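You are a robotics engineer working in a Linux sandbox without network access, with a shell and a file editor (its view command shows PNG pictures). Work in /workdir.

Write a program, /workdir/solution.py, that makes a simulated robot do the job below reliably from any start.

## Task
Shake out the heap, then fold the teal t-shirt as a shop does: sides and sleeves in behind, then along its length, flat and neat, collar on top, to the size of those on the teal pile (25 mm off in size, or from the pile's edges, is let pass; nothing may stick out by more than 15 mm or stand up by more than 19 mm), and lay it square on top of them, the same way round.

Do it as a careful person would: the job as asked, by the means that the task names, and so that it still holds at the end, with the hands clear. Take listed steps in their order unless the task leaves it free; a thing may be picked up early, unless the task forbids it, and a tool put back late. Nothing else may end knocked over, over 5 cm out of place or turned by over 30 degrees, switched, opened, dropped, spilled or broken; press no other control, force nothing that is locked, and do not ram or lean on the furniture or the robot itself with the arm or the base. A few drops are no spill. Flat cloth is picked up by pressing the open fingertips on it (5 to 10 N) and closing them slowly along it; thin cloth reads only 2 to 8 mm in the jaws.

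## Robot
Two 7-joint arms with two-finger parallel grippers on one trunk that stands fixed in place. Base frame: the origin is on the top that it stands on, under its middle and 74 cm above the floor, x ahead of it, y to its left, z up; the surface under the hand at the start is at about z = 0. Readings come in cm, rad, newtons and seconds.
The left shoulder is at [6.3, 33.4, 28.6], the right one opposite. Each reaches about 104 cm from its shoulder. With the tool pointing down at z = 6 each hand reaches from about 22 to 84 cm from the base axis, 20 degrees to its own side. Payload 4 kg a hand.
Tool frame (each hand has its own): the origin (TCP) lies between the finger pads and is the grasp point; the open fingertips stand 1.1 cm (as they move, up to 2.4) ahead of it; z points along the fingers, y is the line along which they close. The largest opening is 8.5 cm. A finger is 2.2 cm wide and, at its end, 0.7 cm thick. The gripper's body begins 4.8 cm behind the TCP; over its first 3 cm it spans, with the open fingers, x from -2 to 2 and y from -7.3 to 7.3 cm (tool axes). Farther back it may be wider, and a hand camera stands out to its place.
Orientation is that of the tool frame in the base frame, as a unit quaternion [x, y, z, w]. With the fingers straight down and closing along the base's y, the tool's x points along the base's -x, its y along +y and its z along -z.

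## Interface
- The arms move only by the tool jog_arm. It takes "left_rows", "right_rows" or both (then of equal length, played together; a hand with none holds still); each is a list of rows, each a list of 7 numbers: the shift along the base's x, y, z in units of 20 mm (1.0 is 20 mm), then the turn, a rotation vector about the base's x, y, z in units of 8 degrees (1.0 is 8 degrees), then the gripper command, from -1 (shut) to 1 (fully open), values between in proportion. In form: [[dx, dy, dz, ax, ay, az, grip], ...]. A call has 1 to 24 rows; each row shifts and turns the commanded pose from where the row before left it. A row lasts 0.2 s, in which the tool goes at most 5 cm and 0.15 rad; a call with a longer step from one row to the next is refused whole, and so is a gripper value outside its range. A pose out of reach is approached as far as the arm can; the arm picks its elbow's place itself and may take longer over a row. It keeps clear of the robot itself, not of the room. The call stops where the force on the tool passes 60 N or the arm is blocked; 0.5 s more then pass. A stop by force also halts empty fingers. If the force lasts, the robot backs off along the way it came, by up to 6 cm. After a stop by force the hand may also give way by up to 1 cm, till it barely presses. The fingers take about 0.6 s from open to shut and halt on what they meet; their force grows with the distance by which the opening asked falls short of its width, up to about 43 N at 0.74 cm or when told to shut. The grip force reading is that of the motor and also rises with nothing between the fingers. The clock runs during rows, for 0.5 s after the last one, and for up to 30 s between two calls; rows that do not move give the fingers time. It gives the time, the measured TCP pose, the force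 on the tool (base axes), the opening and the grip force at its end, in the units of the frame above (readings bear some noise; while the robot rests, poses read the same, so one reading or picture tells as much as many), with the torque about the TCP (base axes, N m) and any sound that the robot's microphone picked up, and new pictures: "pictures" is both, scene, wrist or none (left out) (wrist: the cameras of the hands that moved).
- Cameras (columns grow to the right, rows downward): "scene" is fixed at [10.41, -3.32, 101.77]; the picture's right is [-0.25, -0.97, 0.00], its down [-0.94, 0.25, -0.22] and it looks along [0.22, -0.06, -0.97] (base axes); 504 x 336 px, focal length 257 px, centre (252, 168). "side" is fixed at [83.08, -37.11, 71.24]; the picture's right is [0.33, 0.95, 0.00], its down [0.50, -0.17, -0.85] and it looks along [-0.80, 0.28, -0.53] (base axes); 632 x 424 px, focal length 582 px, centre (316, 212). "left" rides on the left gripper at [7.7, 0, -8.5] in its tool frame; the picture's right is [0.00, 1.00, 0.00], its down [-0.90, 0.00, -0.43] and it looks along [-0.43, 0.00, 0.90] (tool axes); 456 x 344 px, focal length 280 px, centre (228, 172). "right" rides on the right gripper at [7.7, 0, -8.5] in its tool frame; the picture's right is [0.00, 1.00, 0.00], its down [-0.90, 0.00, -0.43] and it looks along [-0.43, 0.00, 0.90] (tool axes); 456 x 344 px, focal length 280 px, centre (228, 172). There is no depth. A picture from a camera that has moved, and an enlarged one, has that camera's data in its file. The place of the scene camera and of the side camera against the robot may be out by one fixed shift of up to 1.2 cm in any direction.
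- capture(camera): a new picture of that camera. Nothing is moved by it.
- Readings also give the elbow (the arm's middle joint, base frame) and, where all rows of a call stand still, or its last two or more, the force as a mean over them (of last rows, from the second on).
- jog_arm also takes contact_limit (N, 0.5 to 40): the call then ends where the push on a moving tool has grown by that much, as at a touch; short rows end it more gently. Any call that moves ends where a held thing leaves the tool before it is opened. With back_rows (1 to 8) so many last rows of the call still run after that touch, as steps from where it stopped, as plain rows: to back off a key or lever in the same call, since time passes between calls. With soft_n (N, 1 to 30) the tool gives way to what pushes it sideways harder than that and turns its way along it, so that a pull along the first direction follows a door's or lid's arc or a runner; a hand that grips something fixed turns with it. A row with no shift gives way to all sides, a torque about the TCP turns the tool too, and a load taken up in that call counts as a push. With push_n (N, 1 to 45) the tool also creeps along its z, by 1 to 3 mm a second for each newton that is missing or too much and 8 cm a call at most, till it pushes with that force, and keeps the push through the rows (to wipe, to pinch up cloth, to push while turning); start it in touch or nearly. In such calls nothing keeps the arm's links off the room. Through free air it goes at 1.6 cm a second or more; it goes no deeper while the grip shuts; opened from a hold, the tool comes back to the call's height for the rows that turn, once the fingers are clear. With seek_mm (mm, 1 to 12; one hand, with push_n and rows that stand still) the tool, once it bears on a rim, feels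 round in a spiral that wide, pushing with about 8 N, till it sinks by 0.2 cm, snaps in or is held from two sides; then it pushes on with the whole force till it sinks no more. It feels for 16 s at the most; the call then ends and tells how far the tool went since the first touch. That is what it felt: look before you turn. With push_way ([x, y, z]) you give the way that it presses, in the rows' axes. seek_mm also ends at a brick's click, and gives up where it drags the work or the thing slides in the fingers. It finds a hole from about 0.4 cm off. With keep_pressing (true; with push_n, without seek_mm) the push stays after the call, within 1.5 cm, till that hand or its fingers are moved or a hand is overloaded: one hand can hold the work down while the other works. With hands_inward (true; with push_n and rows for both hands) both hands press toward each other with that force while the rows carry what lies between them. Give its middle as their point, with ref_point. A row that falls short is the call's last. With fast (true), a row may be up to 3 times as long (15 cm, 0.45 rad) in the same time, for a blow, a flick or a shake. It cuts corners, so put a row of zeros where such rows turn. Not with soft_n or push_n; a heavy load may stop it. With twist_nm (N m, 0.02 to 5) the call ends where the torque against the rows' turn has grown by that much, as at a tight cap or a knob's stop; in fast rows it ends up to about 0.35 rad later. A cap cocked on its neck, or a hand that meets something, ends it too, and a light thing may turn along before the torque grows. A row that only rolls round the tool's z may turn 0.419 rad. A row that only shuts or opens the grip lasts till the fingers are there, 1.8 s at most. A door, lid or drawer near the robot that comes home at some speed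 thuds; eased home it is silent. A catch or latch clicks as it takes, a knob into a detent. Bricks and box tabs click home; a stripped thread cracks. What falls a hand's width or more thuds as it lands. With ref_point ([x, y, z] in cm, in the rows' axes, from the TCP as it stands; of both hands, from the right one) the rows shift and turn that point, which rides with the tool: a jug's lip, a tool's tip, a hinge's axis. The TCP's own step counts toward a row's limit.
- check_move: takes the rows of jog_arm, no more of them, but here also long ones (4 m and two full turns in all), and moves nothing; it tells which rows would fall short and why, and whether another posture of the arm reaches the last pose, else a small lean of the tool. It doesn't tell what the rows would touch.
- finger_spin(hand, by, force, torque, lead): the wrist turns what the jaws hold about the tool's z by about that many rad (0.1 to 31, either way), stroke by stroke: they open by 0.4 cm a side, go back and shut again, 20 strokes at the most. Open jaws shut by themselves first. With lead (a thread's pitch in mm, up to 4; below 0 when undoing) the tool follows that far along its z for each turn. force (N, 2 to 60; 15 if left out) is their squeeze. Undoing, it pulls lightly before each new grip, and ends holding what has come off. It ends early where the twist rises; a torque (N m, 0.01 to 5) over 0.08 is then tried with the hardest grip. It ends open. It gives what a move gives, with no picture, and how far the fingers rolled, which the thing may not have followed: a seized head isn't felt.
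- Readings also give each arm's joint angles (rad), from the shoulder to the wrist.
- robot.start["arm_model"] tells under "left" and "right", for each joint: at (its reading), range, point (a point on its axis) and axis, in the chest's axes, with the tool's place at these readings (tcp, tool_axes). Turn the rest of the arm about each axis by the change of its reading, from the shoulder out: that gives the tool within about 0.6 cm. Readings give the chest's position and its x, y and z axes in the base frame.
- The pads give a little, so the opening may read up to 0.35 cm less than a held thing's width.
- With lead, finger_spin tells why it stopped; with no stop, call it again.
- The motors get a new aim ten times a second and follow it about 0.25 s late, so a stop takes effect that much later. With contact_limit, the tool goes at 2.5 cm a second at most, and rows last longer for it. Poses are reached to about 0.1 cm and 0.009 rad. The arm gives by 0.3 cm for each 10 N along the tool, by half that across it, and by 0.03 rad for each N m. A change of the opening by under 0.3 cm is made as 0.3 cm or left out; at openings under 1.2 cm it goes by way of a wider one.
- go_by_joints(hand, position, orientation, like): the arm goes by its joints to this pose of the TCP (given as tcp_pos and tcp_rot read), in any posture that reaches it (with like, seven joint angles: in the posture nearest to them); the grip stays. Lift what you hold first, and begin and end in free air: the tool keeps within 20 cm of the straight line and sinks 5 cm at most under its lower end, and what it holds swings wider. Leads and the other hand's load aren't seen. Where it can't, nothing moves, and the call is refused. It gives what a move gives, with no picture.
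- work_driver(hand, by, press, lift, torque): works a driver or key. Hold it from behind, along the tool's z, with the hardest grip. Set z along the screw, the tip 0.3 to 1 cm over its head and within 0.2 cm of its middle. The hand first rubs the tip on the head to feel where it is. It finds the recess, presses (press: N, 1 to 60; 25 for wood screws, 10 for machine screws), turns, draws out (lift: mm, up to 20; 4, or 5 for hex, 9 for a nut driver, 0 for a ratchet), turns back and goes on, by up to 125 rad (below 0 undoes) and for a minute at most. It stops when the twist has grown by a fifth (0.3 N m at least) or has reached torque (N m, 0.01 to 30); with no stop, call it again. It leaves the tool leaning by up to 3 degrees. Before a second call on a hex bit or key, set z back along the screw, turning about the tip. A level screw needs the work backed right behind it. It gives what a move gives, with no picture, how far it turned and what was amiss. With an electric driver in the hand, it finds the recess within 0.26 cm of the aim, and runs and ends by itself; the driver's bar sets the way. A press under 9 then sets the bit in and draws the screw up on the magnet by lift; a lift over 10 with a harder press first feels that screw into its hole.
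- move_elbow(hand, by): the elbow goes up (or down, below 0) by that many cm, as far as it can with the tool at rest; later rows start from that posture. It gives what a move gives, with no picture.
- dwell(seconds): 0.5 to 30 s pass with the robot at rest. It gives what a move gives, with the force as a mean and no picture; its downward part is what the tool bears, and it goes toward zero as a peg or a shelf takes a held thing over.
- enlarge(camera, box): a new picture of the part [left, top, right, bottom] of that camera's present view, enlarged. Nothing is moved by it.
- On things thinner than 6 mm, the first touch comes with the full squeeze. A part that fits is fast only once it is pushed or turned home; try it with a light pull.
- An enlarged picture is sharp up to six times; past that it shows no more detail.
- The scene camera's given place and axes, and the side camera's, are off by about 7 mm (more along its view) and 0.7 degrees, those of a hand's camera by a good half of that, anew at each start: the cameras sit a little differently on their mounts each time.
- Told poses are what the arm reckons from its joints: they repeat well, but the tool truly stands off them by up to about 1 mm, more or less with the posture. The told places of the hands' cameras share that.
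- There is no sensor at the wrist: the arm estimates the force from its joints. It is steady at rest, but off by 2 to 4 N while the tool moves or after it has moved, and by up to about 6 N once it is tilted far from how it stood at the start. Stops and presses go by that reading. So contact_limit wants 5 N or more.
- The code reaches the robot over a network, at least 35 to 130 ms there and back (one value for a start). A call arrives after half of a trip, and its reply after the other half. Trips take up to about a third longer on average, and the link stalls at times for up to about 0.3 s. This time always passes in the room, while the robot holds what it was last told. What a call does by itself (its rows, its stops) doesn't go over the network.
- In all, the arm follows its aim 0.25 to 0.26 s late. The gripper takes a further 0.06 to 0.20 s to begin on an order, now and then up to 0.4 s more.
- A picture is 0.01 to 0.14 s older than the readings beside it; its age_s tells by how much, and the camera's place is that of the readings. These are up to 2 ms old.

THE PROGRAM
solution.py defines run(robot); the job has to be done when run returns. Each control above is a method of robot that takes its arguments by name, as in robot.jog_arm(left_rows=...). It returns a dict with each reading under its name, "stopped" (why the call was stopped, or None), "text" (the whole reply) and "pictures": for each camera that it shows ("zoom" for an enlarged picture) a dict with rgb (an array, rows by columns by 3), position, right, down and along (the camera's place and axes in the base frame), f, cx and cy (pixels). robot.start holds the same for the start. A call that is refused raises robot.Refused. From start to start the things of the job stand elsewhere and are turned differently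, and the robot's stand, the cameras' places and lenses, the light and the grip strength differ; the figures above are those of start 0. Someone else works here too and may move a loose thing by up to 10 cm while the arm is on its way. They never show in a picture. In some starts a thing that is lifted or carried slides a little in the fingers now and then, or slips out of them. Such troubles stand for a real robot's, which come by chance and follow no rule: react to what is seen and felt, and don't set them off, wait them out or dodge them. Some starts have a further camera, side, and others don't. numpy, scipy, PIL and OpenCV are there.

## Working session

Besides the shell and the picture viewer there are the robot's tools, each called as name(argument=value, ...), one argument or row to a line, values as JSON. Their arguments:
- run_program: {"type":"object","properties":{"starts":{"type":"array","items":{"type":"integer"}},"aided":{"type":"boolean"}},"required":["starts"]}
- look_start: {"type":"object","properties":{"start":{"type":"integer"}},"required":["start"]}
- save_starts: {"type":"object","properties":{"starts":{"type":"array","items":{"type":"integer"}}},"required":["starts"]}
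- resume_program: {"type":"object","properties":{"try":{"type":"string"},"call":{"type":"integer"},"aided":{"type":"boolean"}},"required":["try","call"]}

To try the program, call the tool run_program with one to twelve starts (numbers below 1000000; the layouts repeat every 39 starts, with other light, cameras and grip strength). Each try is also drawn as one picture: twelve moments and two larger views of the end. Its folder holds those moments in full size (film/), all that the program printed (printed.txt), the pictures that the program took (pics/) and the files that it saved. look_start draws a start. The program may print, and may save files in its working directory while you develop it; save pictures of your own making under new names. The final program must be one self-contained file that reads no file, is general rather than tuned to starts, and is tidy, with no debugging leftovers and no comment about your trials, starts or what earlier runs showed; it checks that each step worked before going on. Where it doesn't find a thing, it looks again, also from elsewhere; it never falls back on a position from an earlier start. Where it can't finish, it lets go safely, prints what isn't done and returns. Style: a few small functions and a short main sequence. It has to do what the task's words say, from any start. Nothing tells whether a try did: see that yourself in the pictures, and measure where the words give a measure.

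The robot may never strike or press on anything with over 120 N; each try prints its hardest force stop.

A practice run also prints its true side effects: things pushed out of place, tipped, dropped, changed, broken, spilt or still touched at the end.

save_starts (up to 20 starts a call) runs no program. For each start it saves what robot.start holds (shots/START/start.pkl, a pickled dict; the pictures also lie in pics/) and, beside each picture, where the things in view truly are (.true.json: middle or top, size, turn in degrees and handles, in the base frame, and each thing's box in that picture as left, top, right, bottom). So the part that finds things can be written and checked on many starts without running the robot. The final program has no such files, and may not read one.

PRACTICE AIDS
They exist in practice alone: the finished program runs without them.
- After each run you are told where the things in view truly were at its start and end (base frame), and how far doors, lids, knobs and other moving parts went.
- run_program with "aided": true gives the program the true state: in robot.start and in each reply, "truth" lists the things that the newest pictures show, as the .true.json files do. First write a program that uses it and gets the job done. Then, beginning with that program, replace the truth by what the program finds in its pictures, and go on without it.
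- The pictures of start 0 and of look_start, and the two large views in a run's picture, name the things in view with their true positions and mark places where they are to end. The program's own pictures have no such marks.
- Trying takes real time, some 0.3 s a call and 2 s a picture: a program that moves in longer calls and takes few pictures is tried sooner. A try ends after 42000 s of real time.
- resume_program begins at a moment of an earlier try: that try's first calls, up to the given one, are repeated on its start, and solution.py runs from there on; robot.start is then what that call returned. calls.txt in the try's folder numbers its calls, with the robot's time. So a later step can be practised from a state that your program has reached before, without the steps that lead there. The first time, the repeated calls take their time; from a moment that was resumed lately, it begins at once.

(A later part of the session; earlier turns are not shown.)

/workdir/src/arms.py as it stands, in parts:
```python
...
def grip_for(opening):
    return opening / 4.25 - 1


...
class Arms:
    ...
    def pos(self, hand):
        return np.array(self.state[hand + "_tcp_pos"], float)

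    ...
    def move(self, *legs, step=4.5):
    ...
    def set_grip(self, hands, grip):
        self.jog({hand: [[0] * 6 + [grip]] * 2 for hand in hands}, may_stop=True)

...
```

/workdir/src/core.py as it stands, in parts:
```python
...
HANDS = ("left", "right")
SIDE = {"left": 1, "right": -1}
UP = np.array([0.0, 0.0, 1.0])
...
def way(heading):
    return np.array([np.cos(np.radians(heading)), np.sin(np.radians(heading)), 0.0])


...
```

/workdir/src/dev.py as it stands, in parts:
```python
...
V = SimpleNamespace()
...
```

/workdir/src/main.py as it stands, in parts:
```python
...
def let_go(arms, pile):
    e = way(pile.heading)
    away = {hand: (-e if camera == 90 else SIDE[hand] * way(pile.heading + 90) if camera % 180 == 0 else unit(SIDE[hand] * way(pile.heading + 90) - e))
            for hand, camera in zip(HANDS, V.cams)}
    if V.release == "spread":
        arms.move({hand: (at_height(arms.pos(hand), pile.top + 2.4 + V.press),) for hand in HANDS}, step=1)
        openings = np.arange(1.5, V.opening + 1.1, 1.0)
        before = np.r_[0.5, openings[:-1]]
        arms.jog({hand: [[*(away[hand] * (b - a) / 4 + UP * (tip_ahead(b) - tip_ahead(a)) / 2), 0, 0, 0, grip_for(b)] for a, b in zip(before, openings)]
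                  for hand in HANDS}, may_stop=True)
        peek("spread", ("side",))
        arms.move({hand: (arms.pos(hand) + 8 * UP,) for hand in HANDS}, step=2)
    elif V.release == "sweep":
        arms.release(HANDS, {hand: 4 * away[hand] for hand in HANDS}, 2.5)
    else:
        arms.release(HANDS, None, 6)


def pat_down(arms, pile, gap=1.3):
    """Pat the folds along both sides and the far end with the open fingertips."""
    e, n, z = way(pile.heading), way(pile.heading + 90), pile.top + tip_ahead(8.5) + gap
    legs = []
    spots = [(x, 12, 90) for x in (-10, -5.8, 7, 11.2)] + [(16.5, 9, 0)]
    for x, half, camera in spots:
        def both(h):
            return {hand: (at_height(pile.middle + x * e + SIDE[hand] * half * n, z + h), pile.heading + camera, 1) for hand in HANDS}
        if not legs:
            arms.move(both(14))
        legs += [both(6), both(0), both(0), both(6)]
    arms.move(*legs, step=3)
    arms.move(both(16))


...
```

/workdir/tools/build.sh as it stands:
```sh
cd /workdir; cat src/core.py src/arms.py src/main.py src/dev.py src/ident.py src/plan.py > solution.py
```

```bash
cd /workdir; grep -c SHORT runs/010_start7/log.txt runs/011_start23/log.txt; grep -E "^## (up|over|hem|put)" runs/010_start7/log.txt runs/011_start23/log.txt | cut -c1-150
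cp src/plan.py src/plan_kin.py
cat > src/plan.py <<'E'
DEFAULT = dict(xmax=22, width=27.5, ridge=5.0, lean=25, taut=2.0, half=7.0, u0=8.5, cams=(0, 0), seq=0, pinch_splay=(0, 0), splay=(15, 15), opening=5.0,
               slack=0, gather=0, hem=-2, low=3.6, release="spread", press=1.0, gap=1.1)
A = dict(cams=(0, 180), seq=1)
B = dict(cams=(90, 90), pinch_splay=(14, 22), splay=(16, 22), gather=1.5)
C = dict(cams=(45, 135), seq=1, gather=1, half=7.5, u0=8)
PLAN = {
 30: dict(A),
 2: dict(A, opening=3.5, release="plain"),
 8: dict(A, half=6, u0=9.5, opening=4),
 13: dict(A, half=7.5, u0=7.5, opening=4, slack=0.7),
 7: dict(B),
 3: dict(B, opening=3.5, gather=1, release="sweep"),
 25: dict(B, half=6, u0=9, opening=4, gather=1),
 1: dict(B, half=8.5, u0=7.5, opening=4, gather=1, release="plain"),
 0: dict(C),
 21: dict(C, opening=4, release="plain"),
 19: dict(C, cams=(135, 45), opening=4.5),
 23: dict(A, half=8.5, u0=7.5, opening=3.5),
}
E
sh tools/build.sh; python tools/fake.py 30 2 8 13 7 3 25 1 0 21 19 23 | cut -c1-150
```

```text
runs/010_start7/log.txt:0
runs/011_start23/log.txt:0
runs/010_start7/log.txt:## up l=[0.2, 0.3, 0.2, 0.6, -0.5, 1.6, -1.0] r=[0.3, 0.3, -0.7, 0.6, 0.2, 1.5, 0.1]
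runs/010_start7/log.txt:## over l=[0.1, -0.3, 0.4, 1.1, -0.3, 1.8, -1.4] r=[0.6, 0.4, -0.9, 0.6, 0.2, 1.3, 0.6]
runs/010_start7/log.txt:## hem l=[-0.1, 0.8, 0.5, 0.6, -0.7, 1.9, -1.3] r=[0.5, 1.0, -0.8, 0.5, 0.4, 1.0, 1.0]
runs/010_start7/log.txt:## put l=[-0.1, 0.5, 0.5, 2.3, -0.8, 0.7, -0.5] r=[0.6, 0.9, -0.6, 1.4, 0.4, 0.6, 0.4]
runs/011_start23/log.txt:## up l=[0.3, 0.4, 0.0, 0.6, -0.4, 1.4, -1.2] r=[0.2, 0.2, -0.3, 0.6, -0.1, 1.7, 0.4]
runs/011_start23/log.txt:## over l=[0.1, -0.1, 0.3, 0.9, -0.4, 1.9, -1.5] r=[0.5, 0.3, -0.5, 0.6, -0.1, 1.5, 0.7]
runs/011_start23/log.txt:## hem l=[0.0, 0.8, 0.3, 0.7, -0.5, 1.5, -1.4] r=[0.3, 0.9, -0.5, 0.6, 0.0, 1.1, 1.1]
runs/011_start23/log.txt:## put l=[0.0, 0.5, 0.2, 2.1, -0.6, 0.6, -0.9] r=[0.5, 0.8, -0.4, 1.6, 0.1, 0.5, 0.8]
start 30 time 197 lay_on_pile
    ('lay_on_pile/move', 'arms') (1.99, [[59.0, -1.0, 38.0], [46.0, -5.0, 38.0], 42, 42])
start 2 time 199 lay_on_pile
    ('take_shoulders/pinch', 'arms') (2.99, [[51.0, 8.0, 6.0], [37.0, 8.0, 5.0], 42, 42])
    ('lay_on_pile/move', 'arms') (1.91, [[60.0, 9.0, 42.0], [47.0, 5.0, 42.0], 42, 42])
    ('lay_on_pile/let_go', 'arms') (1.24, [[36.0, 46.0, 25.0], [37.0, 32.0, 25.0], 42, 42])
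start 8 time 218 lay_on_pile
    ('take_shoulders/pinch', 'arms') (1.0, [[50.0, 4.0, 6.0], [38.0, 4.0, 5.0], 42, 42])
    ('lay_on_pile/move', 'arms') (0.13, [[58.0, 5.0, 38.0], [47.0, 2.0, 38.0], 42, 42])
    ('lay_on_pile/let_go', 'arms') (1.41, [[39.0, 43.0, 8.0], [39.0, 31.0, 8.0], 42, 42])
start 13 time 217 lay_on_pile
    ('lay_on_pile/move', 'arms') (1.64, [[58.0, -9.0, 30.0], [45.0, -11.0, 30.0], 42, 42])
start 7 time 187 lay_on_pile
start 3 time 189 lay_on_pile
    ('lay_on_pile/let_go', 'arms') (1.3, [[36.0, 47.0, 25.0], [35.0, 33.0, 25.0], 38, 40])
start 25 time 207 lay_on_pile
    ('lay_on_pile/move', 'arms') (1.56, [[58.0, 5.0, 42.0], [47.0, 1.0, 42.0], 38, 40])
start 1 time 187 lay_on_pile
    ('lay_on_pile/let_go', 'arms') (1.76, [[40.0, 39.0, 25.0], [40.0, 22.0, 25.0], 38, 40])
start 0 time 194 lay_on_pile
    ('lay_on_pile/move', 'lim left') (-0.19, ([26.0, 32.0, 68.0], [-1.0, -0.3, 0.0, 1.0, -0.8, 2.2, -0.3]))
start 21 time 192 lay_on_pile
    ('lay_on_pile/move', 'lim left') (-0.02, ([29.0, 28.0, 68.0], [-0.8, -0.3, 0.0, 1.1, -0.8, 2.1, -0.3]))
start 19 time 197 lay_on_pile
start 23 time 198 lay_on_pile
```

```bash
cd /workdir; python - <<'E'
c=open('src/main.py').read()
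a=c.index('    elif V.release == "sweep"'); b=c.index('def pat_down')
c=c[:a]+'''    else:
        sweep = 4 * (V.release == "sweep")
        arms.set_grip(HANDS, grip_for(2.5 if sweep else 4.5))
        arms.move({hand: (arms.pos(hand) + sweep * away[hand],) for hand in HANDS},
                  {hand: (arms.pos(hand) + sweep * away[hand] + 10 * UP,) for hand in HANDS}, step=2)
    arms.move({hand: (arms.pos(hand) + 8 * UP + 6 * SIDE[hand] * way(90),) for hand in HANDS})


'''+c[b:]
open('src/main.py','w').write(c)
E
sed -i 's/ 8: dict(A, half=6, u0=9.5, opening=4)/ 8: dict(A, half=6, u0=9.5, opening=4, splay=(20, 20))/' src/plan.py
sh tools/build.sh; python tools/fake.py 30 2 8 13 7 3 25 1 0 21 19 23 | cut -c1-150 | grep -c arms
```

```text
8
```

run_program(
  starts=[30,2,8,13,7,3,25,1,0,21,19,23],
  aided=true,
)

```text
start 30: the program ran to its end; ended at 271 s after 121 calls; force stops 0; side effects: none; picture: runs/012_start30/film.png
truly, at the start (base frame, cm): teal t-shirt middle [28.5, -6.2, 4.4], its own corners (two of the hem, then the upper outer ends) [[37.6, -3.8, 0.4], [27.8, -8.3, 0.2], [34.3, 7.8, 1.2], [36.2, -11.0, 0.1]], the middle of its top edge [17.1, -4.9, 0.4], 12% lying open; folded teal t-shirt middle [48.3, 29.9, 2.9], turned 81.0 degrees; folded teal t-shirt middle [46.9, 31.1, 0.9], turned 79.0 degrees
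truly, at the end (base frame, cm): teal t-shirt middle [52.9, 29.6, 5.6], its own corners (two of the hem, then the upper outer ends) [[37.7, 20.1, 4.1], [46.1, 40.5, 4.1], [59.9, 40.9, 5.6], [60.4, 17.4, 4.4]], the middle of its top edge [34.3, 29.4, 4.1], 26% lying open; folded teal t-shirt middle [48.3, 29.9, 2.9], turned 81.0 degrees; folded teal t-shirt middle [46.9, 31.1, 0.9], turned 79.0 degrees

start 2: the program ran to its end; ended at 266 s after 120 calls; force stops 0; side effects: none; picture: runs/012_start2/film.png
truly, at the start (base frame, cm): teal t-shirt middle [21.3, 5.7, 4.4], its own corners (two of the hem, then the upper outer ends) [[30.7, 6.4, 0.4], [20.2, 3.8, 0.2], [29.5, 18.5, 1.2], [28.1, -0.4, 0.1]], the middle of its top edge [10.3, 9.0, 0.4], 12% lying open; folded teal t-shirt middle [46.4, 39.9, 2.9], turned 94.0 degrees; folded teal t-shirt middle [44.7, 40.2, 0.9], turned 91.0 degrees
truly, at the end (base frame, cm): teal t-shirt middle [51.9, 41.3, 6.1], its own corners (two of the hem, then the upper outer ends) [[39.7, 30.5, 4.1], [42.9, 49.2, 4.1], [47.7, 42.7, 7.8], [60.8, 32.0, 5.4]], the middle of its top edge [38.8, 43.5, 5.1], 22% lying open; folded teal t-shirt middle [46.4, 39.9, 2.9], turned 95.0 degrees; folded teal t-shirt middle [44.7, 40.2, 0.9], turned 91.0 degrees

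start 8: the program ran to its end; ended at 235 s after 102 calls; force stops 0; side effects: run shirt is still touched; picture: runs/012_start8/film.png
truly, at the start (base frame, cm): teal t-shirt middle [57.8, -12.2, 4.4], its own corners (two of the hem, then the upper outer ends) [[57.0, -2.8, 0.3], [59.6, -13.2, 0.2], [45.2, -4.1, 1.2], [63.7, -5.3, 0.1]], the middle of its top edge [54.6, -23.1, 0.5], 12% lying open
truly, at the end (base frame, cm): teal t-shirt middle [52.3, 27.9, 37.9], its own corners (two of the hem, then the upper outer ends) [[58.3, 20.1, 1.0], [56.9, 36.6, 13.7], [50.2, 29.1, 56.8], [47.1, 23.9, 19.9]], the middle of its top edge [43.9, 27.3, 51.4], 8% lying open
truly, parts that move: brown carton back bottom flap turns from 90 (shut) to 0 (open) degrees: 0 at the start, 0 to 0 on the way, 0 at the end; brown carton left bottom flap turns from 90 (shut) to 0 (open) degrees: 0 at the start, 0 to 0 on the way, 0 at the end
trouble stopped in row 6 (right hand): the held thing left the tool; the commanded pose is now the measured one

start 13: the program ran to its end; ended at 304 s after 135 calls; force stops 0; side effects: none; picture: runs/012_start13/film.png
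truly, at the start (base frame, cm): teal t-shirt middle [53.2, -28.8, 4.4], its own corners (two of the hem, then the upper outer ends) [[54.0, -38.2, 0.3], [51.4, -27.8, 0.2], [65.8, -36.9, 1.2], [47.3, -35.7, 0.1]], the middle of its top edge [56.4, -17.9, 0.5], 12% lying open; folded teal t-shirt middle [49.8, 22.4, 2.9], turned 97.0 degrees; folded teal t-shirt middle [48.1, 22.3, 0.9], turned 94.0 degrees
truly, at the end (base frame, cm): teal t-shirt middle [53.6, 24.4, 6.0], its own corners (two of the hem, then the upper outer ends) [[44.8, 12.3, 4.1], [44.5, 30.3, 4.1], [59.6, 33.0, 5.4], [66.0, 11.8, 4.9]], the middle of its top edge [39.5, 22.3, 5.0], 23% lying open; folded teal t-shirt middle [49.8, 22.4, 2.9], turned 97.0 degrees; folded teal t-shirt middle [48.1, 22.3, 0.9], turned 94.0 degrees

start 7: the program ran to its end; ended at 74 s after 31 calls; force stops 0; side effects: run shirt is still touched; picture: runs/012_start7/film.png
truly, at the start (base frame, cm): teal t-shirt middle [21.0, -4.1, 4.4], its own corners (two of the hem, then the upper outer ends) [[30.4, -3.1, 0.4], [19.9, -6.0, 0.2], [28.8, 8.9, 1.2], [27.9, -10.0, 0.1]], the middle of its top edge [9.8, -1.0, 0.4], 12% lying open; folded teal t-shirt middle [44.4, 30.3, 2.9], turned 96.0 degrees; folded teal t-shirt middle [42.8, 30.3, 0.9], turned 93.0 degrees
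truly, at the end (base frame, cm): teal t-shirt middle [50.7, -9.4, 62.0], its own corners (two of the hem, then the upper outer ends) [[54.1, -5.6, 27.1], [45.1, -9.4, 49.1], [49.7, -6.7, 96.5], [44.5, -11.1, 35.1]], the middle of its top edge [53.0, -1.4, 69.1], 7% lying open
trouble the right hand holds no cloth

start 3: the program ran to its end; ended at 62 s after 23 calls; force stops 0; side effects: none; picture: runs/012_start3/film.png
truly, at the start (base frame, cm): teal t-shirt middle [27.3, 5.2, 4.4], its own corners (two of the hem, then the upper outer ends) [[36.6, 6.3, 0.4], [26.3, 3.3, 0.2], [35.0, 18.3, 1.2], [34.3, -0.6, 0.1]], the middle of its top edge [16.2, 8.2, 0.4], 12% lying open; folded teal t-shirt middle [48.7, 39.5, 2.9], turned 86.0 degrees; folded teal t-shirt middle [47.1, 40.9, 0.9], turned 83.0 degrees
truly, at the end (base frame, cm): teal t-shirt middle [48.0, -5.2, 4.2], its own corners (two of the hem, then the upper outer ends) [[53.9, -6.2, 0.1], [47.4, -1.3, 0.1], [54.1, 5.2, 6.5], [42.3, -3.5, 0.1]], the middle of its top edge [55.3, -1.9, 4.6], 12% lying open
trouble stopped in row 24 (left hand): the held thing left the tool; the commanded pose is now the measured one

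start 25: the program ran to its end; ended at 175 s after 72 calls; force stops 0; side effects: run shirt is still touched; picture: runs/012_start25/film.png
truly, at the start (base frame, cm): teal t-shirt middle [48.2, -13.9, 4.4], its own corners (two of the hem, then the upper outer ends) [[49.0, -23.2, 0.3], [46.4, -12.8, 0.2], [60.7, -21.9, 1.2], [42.3, -20.7, 0.1]], the middle of its top edge [51.4, -2.9, 0.5], 12% lying open
truly, at the end (base frame, cm): teal t-shirt middle [37.2, -20.4, 0.3], its own corners (two of the hem, then the upper outer ends) [[68.7, -7.6, -10.2], [61.3, -51.8, 1.5], [11.1, -42.0, 0.5], [28.8, 15.8, 0.8]], the middle of its top edge [9.2, -12.3, 0.2], 85% lying open
trouble the left hand holds no cloth

start 1: the program ran to its end; ended at 263 s after 114 calls; force stops 0; side effects: none; picture: runs/012_start1/film.png
truly, at the start (base frame, cm): teal t-shirt middle [26.4, -3.8, 4.4], its own corners (two of the hem, then the upper outer ends) [[35.8, -2.7, 0.4], [25.4, -5.8, 0.2], [34.0, 9.3, 1.2], [33.4, -9.6, 0.1]], the middle of its top edge [15.2, -1.0, 0.4], 12% lying open; folded teal t-shirt middle [50.3, 30.3, 2.9], turned 89.0 degrees; folded teal t-shirt middle [48.6, 31.2, 0.9], turned 86.0 degrees
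truly, at the end (base frame, cm): teal t-shirt middle [52.8, 28.2, 5.5], its own corners (two of the hem, then the upper outer ends) [[44.3, 16.3, 4.1], [45.6, 37.5, 4.1], [49.6, 39.6, 5.6], [66.6, 14.8, 2.0]], the middle of its top edge [39.6, 28.8, 5.5], 25% lying open; folded teal t-shirt middle [50.3, 30.3, 2.9], turned 89.0 degrees; folded teal t-shirt middle [48.6, 31.2, 0.9], turned 86.0 degrees

start 0: the program ran to its end; ended at 261 s after 121 calls; force stops 0; side effects: none; picture: runs/012_start0/film.png
truly, at the start (base frame, cm): teal t-shirt middle [18.2, -11.7, 4.4], its own corners (two of the hem, then the upper outer ends) [[27.6, -12.3, 0.4], [16.8, -13.4, 0.2], [28.1, -0.2, 1.2], [24.0, -18.6, 0.1]], the middle of its top edge [7.7, -6.9, 0.4], 12% lying open; folded teal t-shirt middle [36.9, 24.4, 2.9], turned 90.0 degrees; folded teal t-shirt middle [35.1, 25.3, 0.9], turned 87.0 degrees
truly, at the end (base frame, cm): teal t-shirt middle [41.7, 24.7, 5.5], its own corners (two of the hem, then the upper outer ends) [[34.9, 12.6, 4.6], [31.2, 32.4, 4.1], [49.7, 40.1, 1.1], [51.4, 8.8, 0.1]], the middle of its top edge [33.2, 25.1, 7.9], 25% lying open; folded teal t-shirt middle [36.9, 24.4, 2.9], turned 90.0 degrees; folded teal t-shirt middle [35.1, 25.3, 0.9], turned 87.0 degrees

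start 21: the program ran to its end; ended at 277 s after 119 calls; force stops 0; side effects: none; picture: runs/012_start21/film.png
truly, at the start (base frame, cm): teal t-shirt middle [22.0, -16.5, 4.4], its own corners (two of the hem, then the upper outer ends) [[31.3, -18.2, 0.4], [20.5, -18.1, 0.2], [33.1, -6.2, 1.2], [27.1, -24.1, 0.1]], the middle of its top edge [12.2, -10.5, 0.4], 12% lying open; folded teal t-shirt middle [39.0, 20.0, 2.9], turned 86.0 degrees
truly, at the end (base frame, cm): teal t-shirt middle [43.7, 17.0, 5.8], its own corners (two of the hem, then the upper outer ends) [[33.0, 4.9, 0.2], [34.9, 32.8, 4.2], [51.0, 34.3, 5.0], [47.7, 10.9, 6.4]], the middle of its top edge [27.8, 18.7, 4.2], 24% lying open; folded teal t-shirt middle [39.0, 20.0, 2.9], turned 86.0 degrees; folded teal t-shirt middle [37.4, 21.4, 0.9], turned 83.0 degrees

start 19: the program ran to its end; ended at 271 s after 122 calls; force stops 0; side effects: none; picture: runs/012_start19/film.png
truly, at the start (base frame, cm): teal t-shirt middle [17.0, 4.4, 4.4], its own corners (two of the hem, then the upper outer ends) [[26.3, 2.4, 0.4], [15.5, 2.9, 0.2], [28.5, 14.4, 1.2], [21.8, -3.3, 0.1]], the middle of its top edge [7.4, 10.7, 0.4], 12% lying open; folded teal t-shirt middle [41.4, 40.4, 2.9], turned 93.0 degrees; folded teal t-shirt middle [39.7, 40.7, 0.9], turned 91.0 degrees
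truly, at the end (base frame, cm): teal t-shirt middle [45.7, 41.1, 6.2], its own corners (two of the hem, then the upper outer ends) [[36.5, 32.4, 4.1], [35.6, 48.7, 4.1], [42.3, 47.4, 6.9], [52.9, 33.6, 4.5]], the middle of its top edge [37.7, 39.8, 7.9], 21% lying open; folded teal t-shirt middle [41.4, 40.4, 2.9], turned 93.0 degrees; folded teal t-shirt middle [39.7, 40.7, 0.9], turned 91.0 degrees

start 23: the program ran to its end; ended at 281 s after 122 calls; force stops 0; side effects: none; picture: runs/012_start23/film.png
truly, at the start (base frame, cm): teal t-shirt middle [34.7, -15.7, 4.4], its own corners (two of the hem, then the upper outer ends) [[43.9, -17.9, 0.4], [33.1, -17.2, 0.2], [46.5, -6.2, 1.2], [39.3, -23.6, 0.1]], the middle of its top edge [25.3, -9.1, 0.4], 12% lying open; folded teal t-shirt middle [50.3, 20.2, 2.9], turned 92.0 degrees; folded teal t-shirt middle [48.5, 20.8, 0.9], turned 89.0 degrees
truly, at the end (base frame, cm): teal t-shirt middle [55.2, 20.9, 5.5], its own corners (two of the hem, then the upper outer ends) [[42.4, 9.6, 4.1], [45.1, 33.9, 4.0], [55.2, 34.7, 5.3], [67.8, 9.9, 5.6]], the middle of its top edge [43.1, 22.7, 5.8], 27% lying open; folded teal t-shirt middle [50.3, 20.2, 2.9], turned 92.0 degrees; folded teal t-shirt middle [48.5, 20.8, 0.9], turned 89.0 degrees
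```

```bash
cd /workdir; python tools/rp.py /tmp/a.png 6 0.66 raw 12 30,2,13,23,1,0,21,19 'fold_sides-over|end0|post0'
```

```text
(no output)
```

View /tmp/a.png

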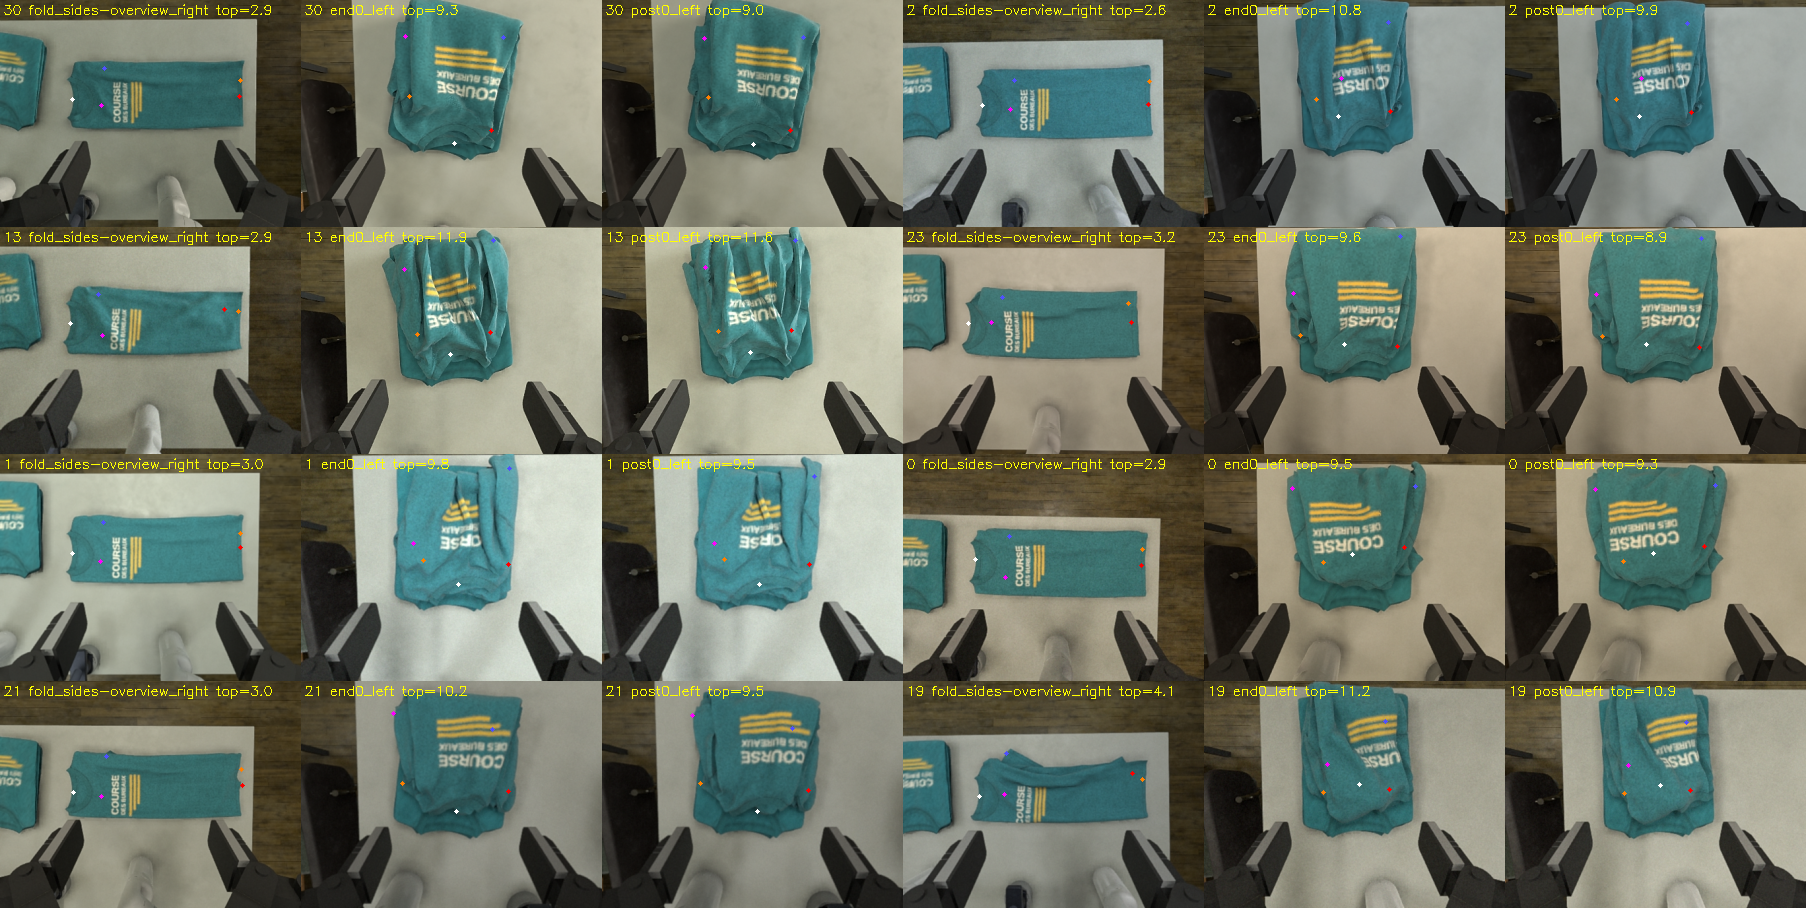

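```bash
cd /workdir; python tools/rp.py /tmp/a.png 6 0.66 raw 12 30,2,13,23,1,0 'up_scene|up_side|over_side|hem_side|put_side|endlow'; for s in 30 2 13 23 1 0 21 19 8; do echo "== $s"; grep -E "take_shoulders/pinch/set_grip|lay_on_pile/move" runs/012_start$s/log.txt | head -3 | cut -c1-170; grep -E "PIC up_s" runs/012_start$s/log.txt | head -1 | cut -c1-150; done
```

```text
== 30
77 take_shoulders/pinch/set_grip t=184.0 real=2059 | [38.04, 35.91, 42.03] F[0.5, 1.7, 0.2] w8.52/0.1 | [36.21, -2.27, 2.82] F[0.1, -1.4, 6.7] w0.24/37.8 
82 take_shoulders/pinch/set_grip t=200.6 real=2656 | [50.32, -2.42, 2.97] F[0.3, -1.7, 6.8] w0.56/3.8 | [36.17, -2.37, 4.73] F[2.9, -0.7, 0.3] w0.24/37.6 
83 lay_on_pile/move t=205.0 real=2768 | [58.47, 10.44, 67.55] F[3.4, -1.1, -0.3] w0.32/38.2 | [49.54, -0.2, 67.9] F[2.5, -0.2, -2.1] w0.24/38.1 
84 PIC up_scene [[50.0, -5.2, 4.4], [64.0, 15.3, 10.0], [64.7, 14.4, 44.8], [47.4, -1.3, 36.4]] neck [51.0, 6.5, 60.6] open 0.08 top 68.0 box [[52.5, 
== 2
78 take_shoulders/pinch/set_grip t=182.6 real=2398 | [37.91, 45.61, 42.1] F[-0.4, 0.5, 0.6] w8.48/0.0 | [35.85, 7.33, 2.84] F[0.6, -1.1, 7.2] w0.24/10.5 
83 take_shoulders/pinch/set_grip t=193.6 real=2743 | [49.85, 7.35, 2.92] F[-0.8, 1.2, 7.9] w0.49/20.4 | [35.71, 7.2, 4.75] F[1.8, -1.6, -0.4] w0.24/10.4 
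84 lay_on_pile/move t=197.8 real=2854 | [58.44, 20.16, 67.74] F[-0.8, -2.6, 0.8] w0.35/29.3 | [49.44, 9.29, 68.06] F[-1.4, -3.1, -1.8] w0.24/10.6 
85 PIC up_scene [[54.0, 7.0, 4.9], [63.8, 19.5, 11.3], [57.1, 16.0, 57.9], [50.0, 11.4, 36.1]] neck [55.7, 19.9, 59.7] open 0.08 top 68.9 box [[54.0, 
== 13
91 take_shoulders/pinch/set_grip t=219.2 real=3169 | [37.98, 27.95, 42.06] F[1.9, 2.8, 1.2] w8.52/0.0 | [36.37, -8.43, 2.84] F[-0.7, 0.6, 7.1] w0.4/4.1 
96 take_shoulders/pinch/set_grip t=233.3 real=3534 | [51.34, -8.85, 2.83] F[-1.2, 3.6, 7.5] w0.44/36.1 | [36.4, -8.5, 4.76] F[0.5, -0.1, -1.2] w0.2/36.3 
97 lay_on_pile/move t=238.1 real=3626 | [58.41, 2.12, 68.67] F[3.8, 0.1, 0.7] w0.4/35.6 | [49.49, -8.24, 68.99] F[-2.1, -2.2, -1.3] w0.2/36.0 
98 PIC up_scene [[56.7, -9.8, 5.6], [60.4, 1.3, 11.5], [56.2, 3.3, 46.2], [49.2, -12.2, 38.0]] neck [56.0, 2.8, 61.0] open 0.09 top 70.4 box [[53.5, -
== 23
78 take_shoulders/pinch/set_grip t=193.0 real=2222 | [37.92, 26.27, 41.89] F[1.2, -1.3, 1.1] w8.52/0.0 | [34.79, -8.82, 2.81] F[0.0, -2.4, 6.5] w0.2/20.1 
83 take_shoulders/pinch/set_grip t=208.2 real=2755 | [51.7, -9.27, 3.17] F[0.8, -0.1, 7.0] w0.44/9.7 | [34.57, -9.02, 4.86] F[1.0, -1.2, -0.1] w0.2/19.8 
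84 lay_on_pile/move t=213.2 real=2868 | [59.49, 1.78, 68.58] F[0.1, -2.4, 1.6] w0.36/8.4 | [48.42, -11.1, 68.89] F[-0.2, 0.4, -1.3] w0.2/20.3 
85 PIC up_scene [[49.3, -13.2, 6.2], [66.6, 2.3, 10.2], [66.2, 5.7, 47.3], [48.0, -13.9, 37.5]] neck [56.1, 0.1, 57.7] open 0.09 top 68.4 box [[51.7, 
== 1
77 take_shoulders/pinch/set_grip t=193.6 real=2484 | [52.17, -0.45, 2.91] F[0.0, -2.8, 6.9] w0.68/8.1 | [35.0, 0.1, 2.94] F[0.0, 0.5, 6.7] w0.48/2.9 
78 lay_on_pile/move t=198.3 real=2646 | [59.38, 12.52, 67.32] F[-0.4, -2.5, -2.5] w0.44/22.9 | [48.37, -0.83, 67.61] F[-0.1, 1.9, -1.4] w0.27/22.6 
81 lay_on_pile/move t=201.5 real=2730 | [39.82, 39.29, 66.9] F[0.8, -1.1, -2.0] w0.44/23.4 | [39.84, 22.21, 66.88] F[-1.3, 0.2, -2.0] w0.27/22.6 
79 PIC up_scene [[53.0, -1.7, 2.1], [66.7, 9.5, 5.9], [58.6, 15.0, 51.5], [47.3, -4.9, 38.4]] neck [52.6, 6.7, 61.3] open 0.09 top 67.4 box [[47.6, -8
== 0
77 take_shoulders/pinch/set_grip t=178.6 real=2204 | [37.97, 30.51, 41.98] F[-0.2, -0.8, -0.6] w8.48/0.0 | [30.79, -7.0, 2.83] F[0.8, -0.7, 6.3] w0.2/42.8 
82 take_shoulders/pinch/set_grip t=190.0 real=2657 | [45.84, -7.03, 2.91] F[0.2, -0.1, 7.4] w0.16/34.1 | [30.72, -6.98, 4.74] F[0.5, 1.1, -1.2] w0.2/43.5 
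83 lay_on_pile/move t=195.2 real=2782 | [58.8, 5.37, 67.06] F[-0.5, 0.0, 1.5] w0.16/33.4 | [49.06, -6.13, 67.36] F[0.6, -0.1, -2.1] w0.2/42.9 
84 PIC up_scene [[59.1, -11.1, 3.6], [67.8, 7.8, 7.2], [63.5, 11.9, 40.4], [48.6, -12.9, 38.9]] neck [53.5, 4.3, 54.8] open 0.12 top 66.5 box [[57.1, 
== 21
77 take_shoulders/pinch/set_grip t=194.8 real=2426 | [38.02, 26.08, 42.14] F[-0.7, 1.0, -0.7] w8.49/0.0 | [32.53, -11.07, 2.86] F[0.3, -1.0, 6.8] w0.43/13.4 
82 take_shoulders/pinch/set_grip t=208.7 real=2854 | [47.59, -11.58, 2.9] F[-0.4, -1.2, 7.4] w0.37/6.2 | [32.45, -11.28, 4.67] F[0.1, -0.6, -1.5] w0.4/12.4 
83 lay_on_pile/move t=213.5 real=2961 | [58.86, 0.94, 66.98] F[-1.2, 1.2, -2.4] w0.19/40.3 | [49.04, -10.58, 67.42] F[-0.1, 2.1, -0.4] w0.4/11.8 
84 PIC up_scene [[47.7, -15.7, 1.8], [65.3, 4.4, 6.0], [65.5, 1.2, 45.1], [45.6, -9.0, 35.4]] neck [48.4, -4.0, 63.3] open 0.09 top 66.7 box [[50.1, -
== 19
78 take_shoulders/pinch/set_grip t=188.4 real=2325 | [38.0, 46.83, 41.92] F[-1.0, 0.9, 2.2] w8.47/0.0 | [34.72, 10.37, 2.8] F[-1.1, -2.4, 7.6] w0.25/12.0 
83 take_shoulders/pinch/set_grip t=199.2 real=2697 | [49.76, 9.83, 2.82] F[0.1, 1.0, 7.1] w0.72/19.1 | [34.73, 10.33, 4.71] F[1.5, -1.7, 0.6] w0.21/10.8 
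84 lay_on_pile/move t=203.3 real=2813 | [58.92, 21.54, 67.16] F[-0.5, -0.2, -1.9] w0.65/17.0 | [49.13, 10.23, 67.44] F[0.7, -2.4, 1.2] w0.21/10.4 
85 PIC up_scene [[51.0, 14.0, 2.0], [60.7, 21.6, 10.4], [60.9, 20.8, 56.6], [49.9, 9.3, 32.4]] neck [53.6, 19.1, 55.1] open 0.09 top 67.5 box [[47.1, 
== 8
91 take_shoulders/pinch/set_grip t=217.4 real=2746 | [38.1, 42.82, 42.02] F[1.2, -1.0, -1.5] w8.48/0.0 | [38.44, 2.83, 2.84] F[-2.1, -1.5, 7.1] w0.23/3.7 
96 take_shoulders/pinch/set_grip t=228.8 real=3041 | [50.52, 2.29, 3.05] F[0.9, -1.4, 6.5] w0.76/22.1 | [38.42, 2.72, 4.69] F[-0.3, -1.7, -3.5] w0.07/24.8 
97 lay_on_pile/move t=233.2 real=3180 | [57.9, 16.54, 66.63] F[0.4, 0.0, -0.5] w0.72/20.5 | [50.03, 7.43, 67.03] F[-0.6, -1.0, -4.2] w0.07/24.7 
98 PIC up_scene [[60.1, 6.7, 2.2], [65.2, 19.1, 14.3], [59.1, 15.7, 57.7], [49.3, 7.5, 29.3]] neck [52.0, 15.1, 53.0] open 0.08 top 68.0 box [[51.6, 5
```

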